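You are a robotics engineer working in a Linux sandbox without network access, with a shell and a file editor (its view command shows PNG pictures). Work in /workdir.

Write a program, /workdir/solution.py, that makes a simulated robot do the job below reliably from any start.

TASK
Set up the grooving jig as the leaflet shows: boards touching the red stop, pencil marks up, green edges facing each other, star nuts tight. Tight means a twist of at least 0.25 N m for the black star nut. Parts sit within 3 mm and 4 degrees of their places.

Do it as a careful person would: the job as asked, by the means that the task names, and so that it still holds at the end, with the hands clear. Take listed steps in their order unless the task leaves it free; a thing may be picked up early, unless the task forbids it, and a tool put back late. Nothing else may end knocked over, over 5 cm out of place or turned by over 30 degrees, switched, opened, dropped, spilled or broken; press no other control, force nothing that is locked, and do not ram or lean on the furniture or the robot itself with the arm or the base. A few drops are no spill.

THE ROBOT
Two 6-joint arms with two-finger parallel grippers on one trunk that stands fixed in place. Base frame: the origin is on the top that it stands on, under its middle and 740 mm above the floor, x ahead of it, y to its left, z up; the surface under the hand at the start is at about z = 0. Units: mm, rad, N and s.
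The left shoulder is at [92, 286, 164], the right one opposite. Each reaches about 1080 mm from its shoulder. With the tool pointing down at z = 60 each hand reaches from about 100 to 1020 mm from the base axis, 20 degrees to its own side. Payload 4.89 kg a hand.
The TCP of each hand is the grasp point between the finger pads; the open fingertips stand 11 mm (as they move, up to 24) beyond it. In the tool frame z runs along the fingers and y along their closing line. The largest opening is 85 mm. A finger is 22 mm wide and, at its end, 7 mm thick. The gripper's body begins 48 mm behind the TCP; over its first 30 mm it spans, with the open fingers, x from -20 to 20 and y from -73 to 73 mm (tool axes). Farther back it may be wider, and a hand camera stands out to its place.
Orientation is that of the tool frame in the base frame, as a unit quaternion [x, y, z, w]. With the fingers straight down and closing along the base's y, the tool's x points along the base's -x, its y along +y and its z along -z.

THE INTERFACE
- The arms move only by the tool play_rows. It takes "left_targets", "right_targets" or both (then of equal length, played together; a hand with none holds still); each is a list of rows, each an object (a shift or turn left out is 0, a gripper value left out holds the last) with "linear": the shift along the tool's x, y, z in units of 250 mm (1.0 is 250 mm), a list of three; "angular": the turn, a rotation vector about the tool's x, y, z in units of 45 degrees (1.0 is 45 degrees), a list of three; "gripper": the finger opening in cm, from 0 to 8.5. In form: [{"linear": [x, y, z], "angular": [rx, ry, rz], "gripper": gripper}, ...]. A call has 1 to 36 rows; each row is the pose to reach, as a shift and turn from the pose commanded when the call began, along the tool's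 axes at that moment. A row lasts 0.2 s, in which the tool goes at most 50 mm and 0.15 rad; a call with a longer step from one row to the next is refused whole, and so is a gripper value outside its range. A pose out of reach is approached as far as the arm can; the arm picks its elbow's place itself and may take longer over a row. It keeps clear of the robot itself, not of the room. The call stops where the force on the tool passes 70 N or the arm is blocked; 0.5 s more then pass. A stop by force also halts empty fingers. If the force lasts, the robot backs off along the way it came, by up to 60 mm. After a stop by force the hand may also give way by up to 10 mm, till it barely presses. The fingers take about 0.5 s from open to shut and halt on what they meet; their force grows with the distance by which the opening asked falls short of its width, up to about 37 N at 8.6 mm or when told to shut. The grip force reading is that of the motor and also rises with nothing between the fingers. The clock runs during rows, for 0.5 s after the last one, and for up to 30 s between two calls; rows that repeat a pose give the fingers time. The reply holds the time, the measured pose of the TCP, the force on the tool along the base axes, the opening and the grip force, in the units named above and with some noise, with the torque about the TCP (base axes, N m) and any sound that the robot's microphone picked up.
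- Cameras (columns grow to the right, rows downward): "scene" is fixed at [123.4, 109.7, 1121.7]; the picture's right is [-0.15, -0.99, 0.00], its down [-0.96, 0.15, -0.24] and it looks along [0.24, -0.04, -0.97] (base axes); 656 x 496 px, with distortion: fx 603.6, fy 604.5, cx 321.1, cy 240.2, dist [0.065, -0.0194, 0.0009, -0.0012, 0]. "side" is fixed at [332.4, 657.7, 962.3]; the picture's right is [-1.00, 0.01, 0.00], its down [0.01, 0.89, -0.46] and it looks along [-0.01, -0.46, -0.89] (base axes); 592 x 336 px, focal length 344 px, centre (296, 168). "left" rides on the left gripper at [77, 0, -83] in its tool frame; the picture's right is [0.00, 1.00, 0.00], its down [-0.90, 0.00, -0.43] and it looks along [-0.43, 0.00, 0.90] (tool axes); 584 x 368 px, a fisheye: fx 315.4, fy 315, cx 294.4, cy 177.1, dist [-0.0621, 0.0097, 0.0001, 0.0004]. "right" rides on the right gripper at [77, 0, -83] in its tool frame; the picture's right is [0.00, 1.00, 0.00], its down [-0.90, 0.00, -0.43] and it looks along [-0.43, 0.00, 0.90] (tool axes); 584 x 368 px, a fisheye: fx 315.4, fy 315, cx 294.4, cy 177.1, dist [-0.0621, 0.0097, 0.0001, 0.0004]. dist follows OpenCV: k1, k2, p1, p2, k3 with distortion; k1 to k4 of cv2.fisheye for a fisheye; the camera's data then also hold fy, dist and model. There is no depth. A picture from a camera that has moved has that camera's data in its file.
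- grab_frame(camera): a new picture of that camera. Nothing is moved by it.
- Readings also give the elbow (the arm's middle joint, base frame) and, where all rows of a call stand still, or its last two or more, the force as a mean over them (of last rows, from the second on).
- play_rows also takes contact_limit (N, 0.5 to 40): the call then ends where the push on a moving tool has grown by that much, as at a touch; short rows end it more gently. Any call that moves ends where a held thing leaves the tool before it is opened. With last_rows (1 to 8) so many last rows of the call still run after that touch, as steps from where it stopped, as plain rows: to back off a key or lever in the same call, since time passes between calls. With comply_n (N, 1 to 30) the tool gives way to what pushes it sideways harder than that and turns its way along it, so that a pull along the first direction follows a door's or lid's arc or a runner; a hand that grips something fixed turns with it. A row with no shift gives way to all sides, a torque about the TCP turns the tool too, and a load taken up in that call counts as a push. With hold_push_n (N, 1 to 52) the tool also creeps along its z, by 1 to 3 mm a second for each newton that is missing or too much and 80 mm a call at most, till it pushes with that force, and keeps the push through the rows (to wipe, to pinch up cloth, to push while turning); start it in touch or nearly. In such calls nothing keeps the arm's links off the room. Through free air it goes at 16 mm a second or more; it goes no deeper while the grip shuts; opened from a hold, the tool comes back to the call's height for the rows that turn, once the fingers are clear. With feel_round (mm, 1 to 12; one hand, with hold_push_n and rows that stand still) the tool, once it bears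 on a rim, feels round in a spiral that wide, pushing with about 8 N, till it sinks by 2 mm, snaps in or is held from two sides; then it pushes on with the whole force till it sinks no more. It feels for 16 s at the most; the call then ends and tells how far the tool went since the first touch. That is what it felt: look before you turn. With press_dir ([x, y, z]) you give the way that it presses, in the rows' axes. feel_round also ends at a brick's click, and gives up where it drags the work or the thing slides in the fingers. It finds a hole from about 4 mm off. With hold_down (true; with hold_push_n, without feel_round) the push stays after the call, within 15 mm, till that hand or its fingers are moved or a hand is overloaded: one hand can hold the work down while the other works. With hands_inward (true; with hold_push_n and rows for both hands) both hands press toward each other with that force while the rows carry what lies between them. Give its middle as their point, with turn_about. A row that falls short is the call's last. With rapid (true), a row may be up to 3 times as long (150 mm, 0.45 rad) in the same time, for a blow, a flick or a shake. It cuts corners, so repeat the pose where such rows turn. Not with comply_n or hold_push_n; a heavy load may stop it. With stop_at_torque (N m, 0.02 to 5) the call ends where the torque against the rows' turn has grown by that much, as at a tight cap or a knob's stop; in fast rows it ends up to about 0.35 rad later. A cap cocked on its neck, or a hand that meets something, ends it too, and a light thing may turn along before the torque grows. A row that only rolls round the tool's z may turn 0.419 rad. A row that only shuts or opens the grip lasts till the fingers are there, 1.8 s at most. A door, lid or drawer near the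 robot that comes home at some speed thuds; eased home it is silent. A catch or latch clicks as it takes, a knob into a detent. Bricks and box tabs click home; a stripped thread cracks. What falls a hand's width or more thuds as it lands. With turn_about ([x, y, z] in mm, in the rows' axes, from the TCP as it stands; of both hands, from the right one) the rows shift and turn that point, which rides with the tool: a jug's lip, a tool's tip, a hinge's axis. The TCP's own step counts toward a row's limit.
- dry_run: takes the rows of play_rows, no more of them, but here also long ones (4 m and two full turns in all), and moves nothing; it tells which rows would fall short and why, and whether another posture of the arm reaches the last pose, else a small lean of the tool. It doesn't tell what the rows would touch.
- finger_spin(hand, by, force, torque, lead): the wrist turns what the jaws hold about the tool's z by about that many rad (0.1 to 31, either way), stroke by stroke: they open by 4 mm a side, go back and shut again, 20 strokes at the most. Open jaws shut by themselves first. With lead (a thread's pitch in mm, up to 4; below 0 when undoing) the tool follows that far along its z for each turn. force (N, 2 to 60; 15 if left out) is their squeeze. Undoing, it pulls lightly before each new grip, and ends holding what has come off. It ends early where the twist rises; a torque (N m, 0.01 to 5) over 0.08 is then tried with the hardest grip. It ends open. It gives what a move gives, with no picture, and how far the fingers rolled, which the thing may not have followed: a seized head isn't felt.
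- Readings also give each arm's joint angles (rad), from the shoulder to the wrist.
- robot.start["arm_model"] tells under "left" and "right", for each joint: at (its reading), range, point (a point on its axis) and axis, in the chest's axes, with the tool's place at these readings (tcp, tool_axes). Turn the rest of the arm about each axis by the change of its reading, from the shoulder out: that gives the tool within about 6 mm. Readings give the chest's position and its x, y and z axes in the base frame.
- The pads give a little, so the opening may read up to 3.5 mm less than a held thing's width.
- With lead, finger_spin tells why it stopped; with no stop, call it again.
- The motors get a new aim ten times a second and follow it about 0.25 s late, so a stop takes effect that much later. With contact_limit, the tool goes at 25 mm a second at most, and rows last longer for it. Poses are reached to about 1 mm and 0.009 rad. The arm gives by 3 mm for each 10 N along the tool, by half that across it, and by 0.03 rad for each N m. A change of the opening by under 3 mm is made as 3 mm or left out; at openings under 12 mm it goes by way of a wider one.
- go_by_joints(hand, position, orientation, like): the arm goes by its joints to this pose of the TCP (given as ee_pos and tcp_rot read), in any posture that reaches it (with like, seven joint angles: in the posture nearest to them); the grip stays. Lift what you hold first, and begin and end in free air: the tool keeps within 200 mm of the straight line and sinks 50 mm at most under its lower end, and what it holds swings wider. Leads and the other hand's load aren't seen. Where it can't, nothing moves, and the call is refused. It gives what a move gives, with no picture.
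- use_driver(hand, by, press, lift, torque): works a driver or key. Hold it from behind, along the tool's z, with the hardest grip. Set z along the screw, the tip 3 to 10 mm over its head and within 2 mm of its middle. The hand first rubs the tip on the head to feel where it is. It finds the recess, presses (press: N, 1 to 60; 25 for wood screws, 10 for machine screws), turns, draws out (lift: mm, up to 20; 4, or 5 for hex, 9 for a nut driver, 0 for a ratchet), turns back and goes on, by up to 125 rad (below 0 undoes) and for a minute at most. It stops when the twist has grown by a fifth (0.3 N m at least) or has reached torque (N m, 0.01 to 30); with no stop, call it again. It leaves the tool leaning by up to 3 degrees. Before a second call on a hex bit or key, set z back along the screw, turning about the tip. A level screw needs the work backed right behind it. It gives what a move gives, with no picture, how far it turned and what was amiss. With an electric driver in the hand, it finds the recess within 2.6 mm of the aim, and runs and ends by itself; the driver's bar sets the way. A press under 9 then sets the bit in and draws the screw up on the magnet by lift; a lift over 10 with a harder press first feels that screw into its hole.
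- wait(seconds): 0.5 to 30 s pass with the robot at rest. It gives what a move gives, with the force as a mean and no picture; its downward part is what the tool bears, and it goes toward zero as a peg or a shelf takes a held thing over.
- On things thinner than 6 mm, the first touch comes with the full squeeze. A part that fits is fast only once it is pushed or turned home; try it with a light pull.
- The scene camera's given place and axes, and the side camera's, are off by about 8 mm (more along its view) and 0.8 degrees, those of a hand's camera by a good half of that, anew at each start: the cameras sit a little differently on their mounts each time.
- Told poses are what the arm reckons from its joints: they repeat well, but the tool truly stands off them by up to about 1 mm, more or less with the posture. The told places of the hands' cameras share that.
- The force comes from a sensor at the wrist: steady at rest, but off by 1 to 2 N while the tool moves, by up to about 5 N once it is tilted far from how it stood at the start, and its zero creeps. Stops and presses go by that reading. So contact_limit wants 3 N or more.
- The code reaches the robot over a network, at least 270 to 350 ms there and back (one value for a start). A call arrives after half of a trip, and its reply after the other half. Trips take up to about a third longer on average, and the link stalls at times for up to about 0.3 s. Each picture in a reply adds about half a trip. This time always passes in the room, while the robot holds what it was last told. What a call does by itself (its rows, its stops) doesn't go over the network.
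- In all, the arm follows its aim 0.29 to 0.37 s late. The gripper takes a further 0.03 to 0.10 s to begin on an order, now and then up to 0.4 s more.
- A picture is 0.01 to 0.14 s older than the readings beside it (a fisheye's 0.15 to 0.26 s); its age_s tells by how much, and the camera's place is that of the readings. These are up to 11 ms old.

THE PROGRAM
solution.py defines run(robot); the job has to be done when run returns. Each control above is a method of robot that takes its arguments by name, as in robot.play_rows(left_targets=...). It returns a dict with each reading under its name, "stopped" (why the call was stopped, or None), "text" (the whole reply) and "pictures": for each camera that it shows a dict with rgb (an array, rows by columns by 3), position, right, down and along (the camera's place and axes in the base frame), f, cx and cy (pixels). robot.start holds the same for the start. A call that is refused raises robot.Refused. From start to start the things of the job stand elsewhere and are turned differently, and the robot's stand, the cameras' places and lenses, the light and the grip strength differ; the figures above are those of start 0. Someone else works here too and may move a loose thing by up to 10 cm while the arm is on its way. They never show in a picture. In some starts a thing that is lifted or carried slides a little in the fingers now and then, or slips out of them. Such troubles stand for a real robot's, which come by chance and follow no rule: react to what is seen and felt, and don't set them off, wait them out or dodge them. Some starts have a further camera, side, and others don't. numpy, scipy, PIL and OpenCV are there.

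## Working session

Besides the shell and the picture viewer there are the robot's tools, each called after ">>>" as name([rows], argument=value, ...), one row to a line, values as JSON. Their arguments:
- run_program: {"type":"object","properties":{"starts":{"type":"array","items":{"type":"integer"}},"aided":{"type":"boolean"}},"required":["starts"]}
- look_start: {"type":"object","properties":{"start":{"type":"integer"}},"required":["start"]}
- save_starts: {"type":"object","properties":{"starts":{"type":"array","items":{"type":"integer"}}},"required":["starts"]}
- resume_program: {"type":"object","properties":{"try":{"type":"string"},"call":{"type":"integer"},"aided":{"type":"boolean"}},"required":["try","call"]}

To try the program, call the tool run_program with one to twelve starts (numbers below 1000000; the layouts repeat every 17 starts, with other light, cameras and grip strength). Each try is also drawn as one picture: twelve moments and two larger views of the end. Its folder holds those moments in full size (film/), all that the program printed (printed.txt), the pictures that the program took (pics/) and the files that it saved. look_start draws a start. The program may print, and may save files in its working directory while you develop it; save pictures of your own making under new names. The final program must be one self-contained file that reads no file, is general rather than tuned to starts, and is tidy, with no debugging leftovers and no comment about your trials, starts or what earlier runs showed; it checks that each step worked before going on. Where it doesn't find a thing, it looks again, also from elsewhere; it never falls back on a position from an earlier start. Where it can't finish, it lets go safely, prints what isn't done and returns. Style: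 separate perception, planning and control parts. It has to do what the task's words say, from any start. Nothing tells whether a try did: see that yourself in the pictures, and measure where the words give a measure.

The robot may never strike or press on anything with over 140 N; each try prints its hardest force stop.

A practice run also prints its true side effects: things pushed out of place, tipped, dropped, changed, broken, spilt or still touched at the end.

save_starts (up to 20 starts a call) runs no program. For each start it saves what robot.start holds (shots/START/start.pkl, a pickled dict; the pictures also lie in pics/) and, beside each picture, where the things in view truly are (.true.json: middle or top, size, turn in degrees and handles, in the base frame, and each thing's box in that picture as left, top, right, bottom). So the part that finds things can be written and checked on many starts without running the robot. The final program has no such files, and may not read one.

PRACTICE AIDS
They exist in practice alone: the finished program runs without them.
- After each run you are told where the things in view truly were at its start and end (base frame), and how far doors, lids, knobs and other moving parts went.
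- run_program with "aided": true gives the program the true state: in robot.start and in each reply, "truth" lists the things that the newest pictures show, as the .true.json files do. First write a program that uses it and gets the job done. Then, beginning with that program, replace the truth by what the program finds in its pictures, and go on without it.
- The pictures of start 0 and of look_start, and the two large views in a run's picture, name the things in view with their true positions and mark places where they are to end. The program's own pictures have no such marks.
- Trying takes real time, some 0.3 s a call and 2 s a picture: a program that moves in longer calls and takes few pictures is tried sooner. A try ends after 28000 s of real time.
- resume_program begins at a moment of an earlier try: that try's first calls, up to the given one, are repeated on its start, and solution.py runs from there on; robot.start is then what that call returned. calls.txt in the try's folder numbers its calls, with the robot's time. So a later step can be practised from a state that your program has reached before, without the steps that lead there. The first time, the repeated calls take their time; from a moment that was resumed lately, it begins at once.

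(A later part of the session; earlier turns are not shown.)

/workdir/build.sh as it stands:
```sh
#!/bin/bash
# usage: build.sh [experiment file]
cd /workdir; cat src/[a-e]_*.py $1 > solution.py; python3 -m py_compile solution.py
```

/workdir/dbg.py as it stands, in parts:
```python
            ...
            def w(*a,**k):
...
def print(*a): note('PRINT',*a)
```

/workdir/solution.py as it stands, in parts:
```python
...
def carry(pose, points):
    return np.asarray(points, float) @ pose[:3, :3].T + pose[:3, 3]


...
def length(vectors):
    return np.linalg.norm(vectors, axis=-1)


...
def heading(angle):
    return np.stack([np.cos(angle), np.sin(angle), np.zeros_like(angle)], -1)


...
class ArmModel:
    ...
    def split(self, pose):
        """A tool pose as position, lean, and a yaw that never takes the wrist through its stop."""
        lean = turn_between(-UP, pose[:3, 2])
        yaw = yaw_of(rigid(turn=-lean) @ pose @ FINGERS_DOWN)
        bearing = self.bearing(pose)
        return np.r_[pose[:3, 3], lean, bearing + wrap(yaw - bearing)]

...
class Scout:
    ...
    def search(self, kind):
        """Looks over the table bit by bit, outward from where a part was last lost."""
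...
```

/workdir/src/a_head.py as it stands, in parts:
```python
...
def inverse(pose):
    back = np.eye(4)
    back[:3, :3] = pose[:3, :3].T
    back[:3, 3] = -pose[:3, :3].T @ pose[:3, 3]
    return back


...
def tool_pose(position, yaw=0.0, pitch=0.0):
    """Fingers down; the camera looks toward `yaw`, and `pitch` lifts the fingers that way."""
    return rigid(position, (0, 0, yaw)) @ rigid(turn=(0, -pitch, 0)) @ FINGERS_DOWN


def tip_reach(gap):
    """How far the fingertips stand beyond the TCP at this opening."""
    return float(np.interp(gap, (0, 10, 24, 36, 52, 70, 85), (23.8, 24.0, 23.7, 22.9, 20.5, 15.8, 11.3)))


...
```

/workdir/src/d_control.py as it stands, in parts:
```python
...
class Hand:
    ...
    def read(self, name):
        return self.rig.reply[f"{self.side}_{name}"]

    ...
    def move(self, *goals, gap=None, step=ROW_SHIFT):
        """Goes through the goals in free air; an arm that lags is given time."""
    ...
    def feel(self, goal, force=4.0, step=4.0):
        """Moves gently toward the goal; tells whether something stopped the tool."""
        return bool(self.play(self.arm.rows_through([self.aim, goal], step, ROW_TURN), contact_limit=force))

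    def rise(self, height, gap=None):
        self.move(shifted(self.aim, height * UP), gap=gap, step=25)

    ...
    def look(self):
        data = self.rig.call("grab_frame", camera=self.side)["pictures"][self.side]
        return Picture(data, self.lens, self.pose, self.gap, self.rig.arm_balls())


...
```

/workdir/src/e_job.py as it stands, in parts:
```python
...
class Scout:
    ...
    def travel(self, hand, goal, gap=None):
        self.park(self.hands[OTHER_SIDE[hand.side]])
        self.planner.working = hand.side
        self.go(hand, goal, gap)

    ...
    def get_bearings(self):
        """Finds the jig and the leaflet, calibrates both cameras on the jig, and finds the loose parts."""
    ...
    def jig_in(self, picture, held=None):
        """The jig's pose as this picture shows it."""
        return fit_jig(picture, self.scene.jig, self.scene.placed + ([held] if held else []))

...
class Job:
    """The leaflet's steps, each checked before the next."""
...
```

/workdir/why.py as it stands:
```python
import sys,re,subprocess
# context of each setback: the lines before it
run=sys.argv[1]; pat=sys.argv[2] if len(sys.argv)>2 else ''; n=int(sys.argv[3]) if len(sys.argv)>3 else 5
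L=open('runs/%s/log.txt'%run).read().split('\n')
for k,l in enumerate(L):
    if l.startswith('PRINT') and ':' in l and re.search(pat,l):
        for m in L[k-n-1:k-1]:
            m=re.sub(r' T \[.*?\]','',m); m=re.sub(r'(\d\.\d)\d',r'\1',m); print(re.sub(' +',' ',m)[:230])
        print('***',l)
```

```bash
cd /workdir && cat > exp_f.py <<'E'
def run(robot):
    job=Job(robot); w=job.worker; w.get_bearings(); jig=w.scene.jig
    import builtins
    for gap in (64,):
      for side in ('right',):
        h=w.hands[side]
        def at(c,depth): return jig@tool_pose((-20,105+c+gap/2,tip_reach(gap)-depth),0)
        w.travel(h,at(20,-60),gap)
        fix=w.jig_in(h.look())@inverse(jig)
        for depth in (1.5,3,4.5,6,8,10,12,14,16):
            h.move(fix@at(20,depth))
            t=h.feel(fix@at(4,depth),3,1)
            loc=inverse(fix@jig)@h.pose
            builtins.print(gap,depth,t,'thick %.1f depth %.1f'%(loc[1,3]-105-h.gap/2,tip_reach(gap)-loc[2,3]),h.read('force'),h.gap)
            h.move(fix@at(20,depth))
        h.rise(80)
E
./build.sh "dbg.py exp_f.py"; python3 why.py 021_start96 "washer [14]: (the fingers|stopped)" 9 | grep -v "look \|measure_again" | cut -c1-200 | head -90
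```

```text
 #409 t969.1 l 2r <489.6 130.9 34.7 y70.5 t140.0> F [-0.5 1.1 6.9] gap 22.4 17.3 
 #410 t971.1 l 5r <489.0 131.6 107.2 y70.4 t140.0> F [-1.9 2.1 0.9] gap 22.4 17.1 
 = refit_round washer, (pic146), <490.5 138.9 84.2 y130.7 t0.2>, ndarray, (2.5, 0.4, 1.5, 0.1, 0.0, 0.1) -> (<491.3 138.3 84.2 y130.9 t6.2>, 0.7) 0.1s
< take left
> slip_over_studs left, <62.5 71.3 35.0 y90.0 t0.0>
> line_up left, <62.5 71.3 35.0 y90.0 t0.0>, 7.0, 0.4
 #412 t972.8 l 13r <486.2 131.8 107.2 y71.4 t140.0> F [-1.4 1.8 0.9] gap 18.4 0.1 STOP stopped in row 1 (left hand): the held thing left the tool; the commanded pose is now the measured one
! Setback in line_up stopped in row 1 (left hand): the held thing left the tool; the commanded pose is now the measured one
*** PRINT washer 1: stopped in row 1 (left hand): the held thing left the tool; the commanded pose is now the measured one
 #440 t1052.6 l 4r <469.6 134.9 58.3 y-163.6 t140.0> F [ 3.1 -0.2 -0.5] gap 30.4 0.2 
 = refit_round washer, (pic159), <463.0 132.6 3.3 y136.2 t0.1>, ndarray, (2, 2, 0.5, 0.0, 0.0, 0.0) -> (<463.1 132.7 3.5 y136.2 t0.1>, 1.1) 0.1s
 #442 t1058.2 l 19r {'contact_limit': 4.0} <469.9 134.8 25.1 y-163.6 t140.0> F [ 3.1 -0.1 0.6] gap 30.4 0.0 STOP stopped in row 19 (left hand): the force on the tool changed by as much as was asked; t
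 #443 t1059.5 l 2r <470.0 134.8 25.0 y-163.6 t140.0> F [2.3 0.2 2.9] gap 30.4 0.3 
 #444 t1061.0 l 2r <470.6 135.1 25.6 y-163.5 t140.6> F [4.4 0.9 4.5] gap 17.2 0.1 
 #445 t1063.0 l 2r <470.6 135.1 25.6 y-163.6 t140.5> F [ 3.2 0.2 -0.4] gap 30.4 0.1 
*** PRINT washer 1: the fingers did not get hold of the washer
 #469 t1138.2 l 4r <508.5 150.8 75.1 y96.1 t140.0> F [-0.6 2.5 1. ] gap 30.4 0.0 
 = refit_round washer, (pic170), <508.0 156.9 20.2 y-143.8 t0.1>, ndarray, (2, 2, 0.5, 0.0, 0.0, 0.0) -> (<508.1 156.8 20.3 y-143.8 t0.1>, 1.1) 0.1s
 #471 t1143.9 l 19r {'contact_limit': 4.0} <509.4 150.4 41.9 y96.1 t140.0> F [-0.7 2.2 1.6] gap 30.4 0.1 STOP stopped in row 19 (left hand): the force on the tool changed by as much as was asked; the 
 #472 t1145.3 l 2r <509.3 150.4 41.9 y96.1 t140.0> F [-0.2 2.6 3.8] gap 30.4 0.0 
 #473 t1146.9 l 2r <509.4 149.7 42.7 y95.9 t139.8> F [-1.7 3.3 7.5] gap 22.4 17.2 
 #474 t1148.5 l 5r <509.0 150.0 115.0 y96.1 t140.0> F [-0.9 2.6 0.4] gap 15.6 0.0 STOP stopped in row 5 (left hand): the held thing left the tool; the commanded pose is now the measured one
*** PRINT washer 1: stopped in row 5 (left hand): the held thing left the tool; the commanded pose is now the measured one
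 #502 t1230.2 l 4r <512.7 133.4 67.2 y100.9 t139.9> F [-0.3 2.4 1.2] gap 30.4 0.0 
 = refit_round washer, (pic183), <511.2 140.1 12.5 y-138.7 t0.0>, ndarray, (2, 2, 0.5, 0.0, 0.0, 0.0) -> (<511.8 140.5 12.6 y-138.7 t0.1>, 1.1) 0.1s
 #504 t1235.6 l 19r {'contact_limit': 4.0} <513.6 133.4 35.0 y101.5 t140.0> F [0.2 1.8 1.1] gap 30.4 0.2 STOP stopped in row 19 (left hand): the force on the tool changed by as much as was asked; the 
 #505 t1236.9 l 2r <513.7 133.1 34.6 y101.6 t139.9> F [0.2 1.4 3.1] gap 30.4 0.4 
 #506 t1239.4 l 2r <513.9 132.5 36.1 y101.5 t140.1> F [0.4 0.7 6.5] gap 17.2 0.4 
 #507 t1241.8 l 2r <514.1 132.4 36.5 y101.5 t139.9> F [0.1 2.1 0.6] gap 30.0 0.0 
*** PRINT washer 1: the fingers did not get hold of the washer
< take left
> slip_over_studs left, <62.5 71.3 35.0 y30.0 t0.0>
> line_up left, <62.5 71.3 35.0 y30.0 t0.0>, 7.0, 0.4
 #542 t1334.4 l 13r <264.5 151.7 98.5 y-119.9 t134.4> F [ 3.7 -0.4 -0.2] gap 22.4 17.5 
 = refit_round washer, (pic198), <258.4 142.0 78.0 y119.7 t0.2>, ndarray, (2.5, 0.4, 1.5, 0.1, 0.0, 0.1) -> (<258.3 142.1 78.7 y119.7 t1.4>, 0.8) 0.1s
 = fit_jig <-0.0 0.3 -0.0 y0.0 t0.0>
 #544 t1336.5 l 3r <264.3 152.4 79.3 y-119.8 t132.9> F [ 3.7 -0.1 0.2] gap 15.2 0.0 STOP stopped in row 3 (left hand): the held thing left the tool; the commanded pose is now the measured one
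! Setback in line_up stopped in row 3 (left hand): the held thing left the tool; the commanded pose is now the measured one
*** PRINT washer 1: stopped in row 3 (left hand): the held thing left the tool; the commanded pose is now the measured one
 #655 t1611.5 l 4r <467.0 147.1 58.3 y157.2 t140.3> F [ 2.4 1.6 -0.5] gap 30.4 0.1 
 = refit_round washer, (pic240), <461.1 149.0 3.1 y7.1 t0.1>, ndarray, (2, 2, 0.5, 0.0, 0.0, 0.0) -> (<461.0 148.8 3.2 y7.1 t0.1>, 1.0) 0.1s
 #657 t1617.0 l 19r {'contact_limit': 4.0} <467.1 146.4 25.2 y157.2 t140.2> F [2.6 1. 0.7] gap 30.4 0.1 STOP stopped in row 19 (left hand): the force on the tool changed by as much as was asked; the c
 #658 t1618.4 l 2r <467.1 146.4 25.2 y157.0 t140.2> F [2. 1.5 3. ] gap 30.4 0.2 
 #659 t1620.1 l 2r <467.7 146.1 25.8 y157.2 t140.2> F [3.6 2.4 6. ] gap 22.4 17.1 
 #660 t1621.6 l 5r <467.0 145.9 73.0 y157.0 t140.4> F [ 2.7 1.4 -0.6] gap 18.8 0.3 STOP stopped in row 3 (left hand): the held thing left the tool; the commanded pose is now the measured one
*** PRINT washer 4: stopped in row 3 (left hand): the held thing left the tool; the commanded pose is now the measured one
 #724 t1784.5 l 4r <462.4 130.2 58.0 y175.4 t139.8> F [ 3.1 1.1 -0.8] gap 30.4 0.1 
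 = refit_round washer, (pic267), <453.5 131.5 2.9 y-64.3 t0.0>, ndarray, (2, 2, 0.5, 0.0, 0.0, 0.0) -> (<453.7 131.3 2.9 y-64.3 t0.2>, 1.0) 0.1s
 #726 t1790.1 l 19r {'contact_limit': 4.0} <462.4 130.2 25.0 y175.6 t139.9> F [3.7 1.4 0.5] gap 30.4 0.0 STOP stopped in row 19 (left hand): the force on the tool changed by as much as was asked; the 
 #727 t1791.4 l 2r <462.4 130.2 24.9 y175.5 t139.7> F [2.5 1. 2.9] gap 30.4 0.1 
 #728 t1793.9 l 2r <463.7 129.9 25.4 y175.5 t139.7> F [4.3 1.6 5. ] gap 18.4 0.0 
 #729 t1795.9 l 2r <463.8 129.8 25.4 y175.5 t139.7> F [ 3.7 1.2 -0.9] gap 29.6 0.0 
*** PRINT washer 4: the fingers did not get hold of the washer
 #762 t1890.6 l 4r <464.8 132.4 57.6 y-168.3 t139.9> F [ 3.7 0.6 -1. ] gap 30.0 0.0 
 = refit_round washer, (pic280), <457.4 131.3 2.8 y71.8 t0.0>, ndarray, (2, 2, 0.5, 0.0, 0.0, 0.0) -> (<457.5 131.4 2.9 y71.8 t0.1>, 1.1) 0.2s
 #764 t1896.3 l 19r {'contact_limit': 4.0} <464.8 132.9 25.2 y-168.8 t140.3> F [ 3.7 0.6 -0.5] gap 30.0 0.1 STOP stopped in row 19 (left hand): the force on the tool changed by as much as was asked; t
 #765 t1897.6 l 2r <464.9 132.8 25.1 y-168.7 t140.3> F [3.2 0.1 2.1] gap 30.0 0.5 
 #766 t1899.3 l 2r <465.5 132.8 25.6 y-168.4 t140.3> F [4.8 1.3 5.4] gap 22.4 17.8 
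 #767 t1901.0 l 5r <464.8 132.8 97.9 y-168.5 t140.4> F [ 3.3 0.4 -1.5] gap 15.2 0.1 STOP stopped in row 5 (left hand): the held thing left the tool; the commanded pose is now the measured one
*** PRINT washer 4: stopped in row 5 (left hand): the held thing left the tool; the commanded pose is now the measured one
 #804 t2002.3 l 4r <461.3 177.7 58.3 y-0.8 t157.7> F [0. 1. 1.1] gap 29.6 0.1 
 = refit_round washer, (pic295), <459.8 177.2 3.0 y74.0 t0.1>, ndarray, (2, 2, 0.5, 0.0, 0.0, 0.0) -> (<459.8 177.2 3.1 y74.0 t0.0>, 0.9) 0.1s
 #806 t2007.6 l 19r {'contact_limit': 4.0} <461.0 177.2 26.5 y-0.8 t157.7> F [-0.3 1.1 1.2] gap 29.6 0.0 STOP stopped in row 19 (left hand): the force on the tool changed by as much as was asked; the 
 #807 t2008.9 l 2r <461.1 177.2 26.5 y-0.8 t157.7> F [-0.4 1.2 3.5] gap 29.6 0.1 
 #808 t2010.7 l 2r <461.2 177.0 28.2 y-0.9 t157.9> F [-1.1 1.4 7.7] gap 15.6 0.7 
 #809 t2012.6 l 2r <461.1 177.1 28.4 y-1.0 t158.1> F [0. 0.8 0.7] gap 30.0 0.0 
*** PRINT washer 4: the fingers did not get hold of the washer
 #837 t2093.9 l 4r <463.8 178.7 58.4 y-161.2 t150.3> F [ 3.2 0.8 -1.1] gap 30.4 0.0 
 = refit_round washer, (pic308), <459.3 176.9 2.6 y33.6 t0.0>, ndarray, (2, 2, 0.5, 0.0, 0.0, 0.0) -> (<459.4 176.9 2.7 y33.6 t0.1>, 1.2) 0.1s
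 #839 t2099.3 l 19r {'contact_limit': 4.0} <464.1 178.6 25.8 y-161.4 t149.6> F [3.4 0.6 0. ] gap 30.4 0.0 STOP stopped in row 19 (left hand): the force on the tool changed by as much as was asked; the
 #840 t2100.6 l 2r <464.2 178.5 25.7 y-161.4 t149.6> F [2.5 0.5 2.2] gap 30.4 0.7 
 #841 t2102.6 l 2r <465.6 178.7 28.2 y-161.4 t149.9> F [3.5 1.3 1. ] gap 17.2 0.1 STOP stopped in row 2 (left hand): the held thing left the tool; the commanded pose is now the measured one
 #842 t2104.2 l 2r <465.6 178.7 28.1 y-161.4 t149.9> F [ 3.4 0.7 -1.1] gap 30.4 0.1 
*** PRINT washer 4: the fingers did not get hold of the washer
 #900 t2258.7 l 4r <461.0 177.3 58.4 y-169.9 t150.0> F [ 3.1 0.6 -1.1] gap 30.0 0.0 
 = refit_round washer, (pic332), <458.4 176.7 2.4 y160.3 t0.1>, ndarray, (2, 2, 0.5, 0.0, 0.0, 0.0) -> (<458.5 176.6 2.5 y160.3 t0.0>, 1.2) 0.1s
 #902 t2264.1 l 19r {'contact_limit': 4.0} <461.2 177.1 25.9 y-169.9 t150.0> F [ 3.2 1.2 -0.4] gap 30.0 0.0 STOP stopped in row 19 (left hand): the force on the tool changed by as much as was asked; t
 #903 t2265.5 l 2r <461.3 177.1 25.9 y-169.8 t150.0> F [2.6 1. 2. ] gap 30.0 0.1 
 #904 t2267.5 l 2r <462.2 178.5 27.9 y-169.8 t150.2> F [3.1 4.2 8.2] gap 17.2 7.4 
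 #905 t2270.0 l 2r <462.5 178.4 28.4 y-169.8 t150.2> F [ 3.1 1. -1.1] gap 29.6 0.0 
*** PRINT washer 4: the fingers did not get hold of the washer
 #933 t2348.5 l 4r <455.6 173.7 58.4 y-179.3 t157.8> F [ 3. 0.7 -0.6] gap 30.4 0.1 
 = refit_round washer, (pic345), <457.4 173.5 2.9 y90.6 t0.1>, ndarray, (2, 2, 0.5, 0.0, 0.0, 0.0) -> (<457.6 173.3 2.7 y90.6 t0.1>, 1.2) 0.1s
 #935 t2353.8 l 19r {'contact_limit': 4.0} <456.1 173.8 25.9 y-179.3 t157.8> F [ 3.2 0.9 -0.3] gap 30.4 0.1 STOP stopped in row 19 (left hand): the force on the tool changed by as much as was asked; t
 #936 t2355.1 l 2r <456.1 173.7 25.8 y-179.3 t157.8> F [2.1 0.7 2.1] gap 30.4 0.1 
 #937 t2357.0 l 2r <457.4 173.2 28.3 y-179.1 t158.1> F [2.9 0.4 0. ] gap 18.4 0.0 STOP stopped in row 1 (left hand): the held thing left the tool; the commanded pose is now the measured one
 #938 t2358.6 l 2r <457.4 173.2 28.3 y-179.1 t158.1> F [ 2.5 0.6 -1. ] gap 30.4 0.1 
*** PRINT washer 4: the fingers did not get hold of the washer
```

>>> run_program(starts=[89], aided=true)

```text
start 89: the program ran to its end; ended at 167 s after 68 calls; force stops 0; side effects: none; picture: runs/022_start89/film.png
truly, at the start (base frame, mm): penciled maple board middle [262.0, 113.0, 8.0], turned 9.0 degrees; walnut fence strip middle [379.0, 354.0, 8.0], turned 1.0 degrees; green-edged guide rail middle [309.0, -453.0, 6.0], turned -74.0 degrees; penciled maple board middle [329.0, 218.0, 8.0], turned -4.0 degrees; walnut fence strip middle [352.0, -359.0, 8.0], turned -8.0 degrees; green-edged guide rail middle [308.0, -576.0, 6.0], turned 109.0 degrees; wide washer middle [524.0, -84.0, 18.0], turned -90.0 degrees; wide washer middle [524.0, -128.0, 18.0], turned -90.0 degrees; wide washer middle [525.0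, -172.0, 18.0], turned -90.0 degrees; wide washer middle [525.0, -216.0, 18.0], turned -90.0 degrees; black star nut middle [542.0, 90.0, 13.0], turned -6.0 degrees; black star nut middle [527.0, -276.0, 22.0], turned -8.0 degrees; black star nut middle [468.0, 95.0, 13.0], turned -108.0 degrees; black star nut middle [526.0, -411.0, 13.0], turned -15.0 degrees; grooving jig leaflet middle [681.0, -100.0, 133.0], turned -90.0 degrees; hardware board middle [525.0, -150.0, 9.0], turned -90.0 degrees
truly, at the end (base frame, mm): penciled maple board middle [262.0, 113.0, 8.0], turned 9.0 degrees; walnut fence strip middle [379.0, 354.0, 8.0], turned 1.0 degrees; green-edged guide rail middle [309.0, -453.0, 6.0], turned -74.0 degrees; penciled maple board middle [329.0, 218.0, 8.0], turned -4.0 degrees; walnut fence strip middle [352.0, -359.0, 8.0], turned -8.0 degrees; green-edged guide rail middle [308.0, -576.0, 6.0], turned 109.0 degrees; wide washer middle [524.0, -84.0, 18.0], turned -90.0 degrees; wide washer middle [524.0, -128.0, 18.0], turned -90.0 degrees; wide washer middle [525.0, -172.0, 18.0], turned -90.0 degrees; wide washer middle [525.0, -216.0, 18.0], turned -90.0 degrees; black star nut middle [542.0, 90.0, 13.0], turned -6.0 degrees; black star nut middle [527.0, -276.0, 22.0], turned -8.0 degrees; black star nut middle [468.0, 95.0, 13.0], turned -108.0 degrees; black star nut middle [526.0, -411.0, 13.0], turned -15.0 degrees; hardware board middle [525.0, -150.0, 9.0], turned -90.0 degrees; pointed walnut brace middle [387.0, 727.0, 15.0], turned 0.0 degrees
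64 1.5 False thick 4.2 depth 1.7 [-2.2, 0.7, -0.6] 64.0
64 3 False thick 5.0 depth 3.3 [-1.7, -1.0, -0.4] 64.0
64 4.5 True thick 5.0 depth 4.5 [-1.6, 0.2, 0.2] 64.0
64 6 True thick 10.2 depth 5.4 [-0.2, 0.2, 0.3] 64.0
64 8 True thick 12.3 depth 8.1 [-0.9, 0.4, 0.1] 64.0
64 10 True thick 13.1 depth 10.1 [-0.4, 0.0, 0.4] 64.0
64 12 True thick 13.5 depth 12.3 [-1.2, 0.0, -0.1] 64.0
64 14 True thick 13.3 depth 14.4 [-1.3, 0.2, -0.1] 64.0
64 16 True thick 13.3 depth 16.2 [-1.4, -0.2, -0.7] 64.0
```

```bash
cd /workdir; ./build.sh; cat exp_w2.py; cat > t_pinch.py <<'E'
import glob,re,sys,numpy as np
from solution import *
num=r'(-?\d+\.\d+)'
P=re.compile('<%s %s %s y%s t%s>'%((num,)*5))
for f in sorted(glob.glob('runs/01[7-9]*/log.txt')+glob.glob('runs/02*/log.txt')):
    if len(sys.argv)>1 and not re.search(sys.argv[1],f): continue
    L=open(f).read().split('\n')
    for k,l in enumerate(L):
        if l.startswith('> take') and 'washer' in l:
            w0,h=[list(map(float,m)) for m in P.findall(l)[:2]]
            if h[4]>170 : continue
            blk=[]
            for m in L[k+1:k+60]:
                if m.startswith('> take') or m.startswith('PRINT'): blk.append(m); break
                blk.append(m)
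            ma=[m for m in blk if 'measure_again' in m]
            if len(ma)<2 or 'None' in ma[-1]: continue
            w=np.array(list(map(float,P.findall(ma[1])[-1])))
            i=blk.index(ma[1]); calls=[m for m in blk[i:] if m.startswith('  #') and 'look' not in m]
            if len(calls)<3: continue
            t=np.array(list(map(float,P.findall(calls[1])[0])))
            gap=float(re.search(r'gap (\S+) (\S+)',calls[2]).group(1))
            # sign of the lean from the side on which the washer lies
            yaw=np.radians(t[3]); fw=-heading(yaw)
            lean=np.radians(180-t[4])*np.sign(-(w[:2]-t[:2])@heading(yaw)[:2]-0.0001) 
            best=None
            for s in (1,-1):
                T=tool_pose(t[:3],yaw+np.pi,s*np.radians(180-t[4])); c=carry(T,(-s*11,0,23.5)); 
                d=c-w[:3]
                if best is None or length(d[:2])<length(best[1][:2]): best=(s,d,T)
            s,d,T=best
            held=[m for m in blk[i:] if 'refit_round' in m]; hh=''
            if held:
                j=blk.index(held[0]); tt=np.array(list(map(float,P.findall(blk[j-1])[0]))); ww=np.array(list(map(float,P.findall(held[0])[-1])))
                T2=tool_pose(tt[:3],np.radians(tt[3])+np.pi,s*np.radians(180-tt[4])); c2=carry(T2,(-s*11,0,23.8)); e=c2-ww[:3]
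                hh='held: along %.1f up %.1f tilt %.0f'%(e@heading(np.radians(tt[3])+np.pi),e[2],ww[4])
            end=blk[-1]; res='OK' if not end.startswith('PRINT') or 'INJ' in end or 'set up' in end else 'MISS' if 'get hold' in end else 'LEFT' if 'left the' in end else end[6:40]
            print(f[5:16],l.split('(')[1][0],'pitch %3.0f'%(s*(180-t[4])),'wz %.1f'%w[2],'along %.1f across %.1f cz %.1f'%(d@heading(yaw+np.pi),d@heading(yaw+np.pi/2),d[2]),'gap',gap,res,hh)
E
python3 t_pinch.py
```

```text
def run(robot):
    import builtins
    INJ_MAX.clear(); INJ_MAX['washer']=5
    globals()['INJ_P']=0.45
    try:
        job=Job(robot); job.scene.slots=[Slot(WASHER,level(*s[:2],2),tuple(np.arange(12)*np.pi/6)) for s in STUDS]
        job.board_faults=lambda: []
        Scout.HEIGHTS={HARDWARE_BOARD:(9,),WASHER:(19,3,35,47)}
        real=leaflet_slots()
        ts=Scout.take_stock
        def take_stock(self,p):
            own=self.scene.slots; self.scene.slots=own+[s for s in real if s.kind is not WASHER]
            self.HEIGHTS={BOARD:(16,),STRIP:(16,),RAIL:(12,),HARDWARE_BOARD:(9,),NUT:(18,),WASHER:(19,3,35,47)}
            ts(self,p); self.scene.slots=own
        Scout.take_stock=take_stock
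        job.do()
    except Exception: note(_tb.format_exc()); builtins.print(_tb.format_exc()[-500:])
017_start4/ r pitch  11 wz 9.3 along 7.4 across -2.2 cz 1.8 gap 14.4 MISS 
017_start4/ r pitch  15 wz 8.2 along 11.0 across 2.5 cz 3.9 gap 13.6 MISS 
017_start4/ r pitch  21 wz 9.9 along 9.6 across -7.7 cz 2.2 gap 14.0 MISS 
017_start4/ r pitch  22 wz 9.2 along 10.6 across 9.0 cz 3.3 gap 14.4 MISS 
017_start4/ r pitch  20 wz 7.8 along 14.7 across -1.5 cz 5.3 gap 14.4 MISS 
017_start4/ r pitch  27 wz 7.8 along 17.3 across 8.0 cz 7.0 gap 14.4 MISS 
017_start7/ r pitch  22 wz 7.7 along 15.5 across 5.6 cz 4.5 gap 13.9 MISS 
017_start7/ r pitch -42 wz 20.5 along -16.5 across -0.6 cz 12.4 gap 13.6 MISS 
017_start7/ l pitch -42 wz 3.1 along -16.4 across 0.0 cz 12.3 gap 13.9 MISS 
017_start7/ r pitch -42 wz 3.4 along -16.8 across -0.1 cz 11.4 gap 13.6 MISS 
017_start7/ l pitch -42 wz 3.0 along -16.4 across -0.2 cz 12.3 gap 13.6 MISS 
017_start7/ r pitch -42 wz 3.0 along -15.8 across 0.2 cz 11.9 gap 13.9 MISS 
017_start84 l pitch -35 wz 3.1 along -17.8 across 0.1 cz 9.5 gap 22.1 OK held: along -16.5 up 8.3 tilt 5
017_start84 r pitch -35 wz 2.5 along -17.7 across 0.2 cz 10.0 gap 14.5 MISS 
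019_start94 r pitch -40 wz 19.7 along -16.5 across 0.5 cz 9.1 gap 23.9 OK held: along -16.6 up 8.3 tilt 5
020_start87 r pitch -40 wz 19.7 along -17.0 across 0.6 cz 11.1 gap 22.1 OK held: along -13.9 up 11.6 tilt 5
020_start88 l pitch -40 wz 12.0 along -16.5 across 0.1 cz 10.4 gap 22.0 OK held: along -16.8 up 10.3 tilt 8
020_start97 r pitch -40 wz 2.9 along -16.5 across -0.1 cz 11.5 gap 22.0 OK held: along -16.6 up 11.1 tilt 5
020_start98 l pitch -40 wz 19.3 along -16.3 across 0.4 cz 11.4 gap 22.4 OK held: along -15.9 up 11.2 tilt 6
020_start98 l pitch  -0 wz 15.6 along -3.4 across 0.5 cz -3.3 gap 22.4 OK held: along -3.1 up -3.6 tilt 24
021_start10 l pitch -40 wz 48.9 along -16.9 across 0.4 cz 11.1 gap 22.4 OK held: along -16.6 up 10.8 tilt 7
021_start10 l pitch -40 wz 49.2 along -16.8 across -0.4 cz 10.9 gap 17.9 MISS 
021_start10 l pitch -40 wz 49.2 along -17.1 across 0.4 cz 11.2 gap 17.7 MISS 
021_start10 l pitch -40 wz 49.2 along -17.1 across 0.5 cz 11.2 gap 22.1 OK held: along -12.8 up 9.2 tilt 6
021_start10 l pitch -40 wz 49.3 along -16.4 across -0.0 cz 10.8 gap 16.9 MISS 
021_start10 r pitch -40 wz 49.0 along -16.9 across 0.2 cz 11.1 gap 22.4 OK held: along -16.4 up 11.0 tilt 7
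021_start11 r pitch -40 wz 20.4 along -16.9 across 0.2 cz 9.6 gap 22.4 OK held: along -16.6 up 8.9 tilt 6
021_start89 r pitch -40 wz 49.2 along -16.6 across 0.2 cz 10.8 gap 22.7 LEFT held: along -16.2 up 10.4 tilt 6
021_start89 r pitch -40 wz 3.4 along -16.3 across -0.3 cz 10.5 gap 15.7 MISS 
021_start96 l pitch -40 wz 11.7 along -16.4 across -0.4 cz 11.0 gap 22.4 LEFT held: along -16.6 up 11.8 tilt 6
021_start96 l pitch -40 wz 3.5 along -16.4 across -0.1 cz 10.6 gap 17.2 MISS 
021_start96 l pitch -40 wz 20.4 along -17.0 across -0.4 cz 10.6 gap 22.4 LEFT 
021_start96 l pitch -40 wz 12.7 along -15.8 across -0.3 cz 11.0 gap 17.2 MISS 
021_start96 l pitch -40 wz 12.0 along -16.8 across 0.0 cz 11.3 gap 22.4 LEFT held: along -14.4 up 10.3 tilt 6
021_start96 l pitch -40 wz 19.5 along -17.0 across -0.1 cz 8.4 gap 23.6 OK held: along -17.3 up 7.7 tilt 8
021_start96 l pitch -40 wz 3.2 along -17.0 across -0.1 cz 10.9 gap 22.4 LEFT 
021_start96 l pitch -40 wz 3.1 along -16.6 across 0.1 cz 11.0 gap 22.4 OK held: along -16.2 up 10.5 tilt 6
021_start96 l pitch -40 wz 3.0 along -14.8 across 0.4 cz 11.1 gap 18.4 MISS 
021_start96 l pitch -40 wz 2.9 along -16.0 across 0.1 cz 11.1 gap 22.4 LEFT 
021_start96 l pitch  22 wz 3.1 along 17.8 across -0.0 cz 5.8 gap 15.6 MISS 
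021_start96 l pitch -30 wz 2.7 along -16.4 across 0.0 cz 8.3 gap 17.2 MISS 
021_start96 l pitch -30 wz 2.6 along -18.5 across -0.0 cz 8.4 gap 17.2 MISS 
021_start96 l pitch  22 wz 2.7 along 17.5 across -0.4 cz 5.5 gap 18.4 MISS 
021_start99 l pitch -40 wz 19.5 along -16.0 across -0.7 cz 10.6 gap 22.3 OK held: along -16.4 up 10.0 tilt 6
021_start99 l pitch -50 wz 2.9 along -11.7 across -0.2 cz 14.1 gap 22.1 OK held: along -11.6 up 14.2 tilt 2
```

```bash
cd /workdir && cat exp_w.py; ls runs | grep -E "^01[4-8]"; for d in runs/018*; do echo $d; tail -40 $d/printed.txt | cut -c1-150; done | head -120
```

```text
def run(robot):
    import builtins
    try:
        job=Job(robot); w=job.worker; sc=w.scene; pl=w.planner
        w.get_bearings()
        slot=sc.slots_of(WASHER)[0]; places=[sc.jig@slot.pose@level(yaw=t) for t in slot.turns]
        part=pl.handiest(sc.loose(WASHER),places); w.examine(part)
        grip=pl.transfer(part,places)[0]; hand=w.take(grip)
        w.set_down(hand,pl.resting_place(grip)); part.pose[2,3]=2
        w.examine(part)
        rng=np.random.default_rng(int(robot.start['pictures']['left']['rgb'].astype(int).sum()))
        def tru(near):
            ws=[t for t in w.rig.reply.get('truth',[]) if 'washer' in t['name']]
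            ws=[t for t in ws if length(np.array(t['centre'][:2])-near[:2])<60]
            return min(ws,key=lambda t:length(np.array(t['centre'][:2])-near[:2]))['centre'] if ws else None
        yaw0=None
        while w.rig.reply['time_s']<850:
          try:
            pitch=rng.choice([0,0,20,-20,30,-30,35,-35,-42,-50]); off=rng.choice([-1.5,-0.5,0.3,0.7]); ask=rng.choice([22,21,19,14]); dx=rng.choice([-3,-1.5,0,1.5,3]); start=rng.choice([27,30])
            pr=np.radians(pitch); corner=-np.sign(pitch)*11
            def G(yaw): return tool_pose(part.middle*(1,1,0)+dx*heading(yaw),yaw,pr)@rigid((corner,0,-tip_reach(24)))
            for yaw in ([] if yaw0 is None else [yaw0])+list(np.radians((0,45,-45,90,-90,135,-135,180))):
                if pl.reaches(hand.side,shifted(G(yaw),4*UP),start,part): break
            else: continue
            yaw0=yaw
            w.travel(hand,shifted(G(yaw),30*UP),start)
            p=measure_again(WASHER,hand.look(),part.pose)
            if p is None:
                t=tru(part.middle)
                if t is None: note('PRINT lost'); break
                part.pose=level(t[0],t[1],2); continue
            part.pose=level(*p[:2,3],2); goal=G(yaw)
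            hand.move(shifted(goal,5*UP))
            hand.feel(shifted(goal,-4*UP),step=1.5)
            z0=hand.pose[2,3]
            hand.play([shifted(hand.aim,off*UP)]*2); f1=hand.read('force')[2]
            hand.play([hand.aim]*2,ask); z1=hand.pose[2,3]; f2=hand.read('force')[2]; g1=hand.gap; gf=hand.read('grip_force')
            hand.play(hand.arm.rows_through([hand.aim,shifted(hand.aim,14*UP)],10,0.1)); hand.look(); t1=tru(part.middle); g2=hand.gap
            held1=t1 is not None and t1[2]>6; held2=False
            if held1:
                if ask>14: hand.set_gap(14)
                held2=hand.gap>20; g3=hand.gap
                hand.play(hand.arm.rows_through([hand.aim,shifted(goal,1.5*UP)],10,0.1)); hand.set_gap(30)
            elif t1 is not None and length(np.array(t1[:2])-part.middle[:2])>2: part.pose=level(t1[0],t1[1],2)
            note('RES',pitch,off,ask,dx,start,'%.1f %.1f %.1f %.1f %.1f %.0f %.1f'%(z0-goal[2,3],f1,f2,z1-z0,g1,gf,g2),int(held1),int(held2))
          except Setback as e: note('PRINT',e); hand.rise(30)
    except Exception: note(_tb.format_exc()); builtins.print(_tb.format_exc()[-500:])
014_start4
014_start7
015_start4
016_start4
016_start7
017_start4
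017_start7
017_start84
018_start21
018_start38
018_start4
018_start7
runs/018_start21
runs/018_start38
runs/018_start4
runs/018_start7
```

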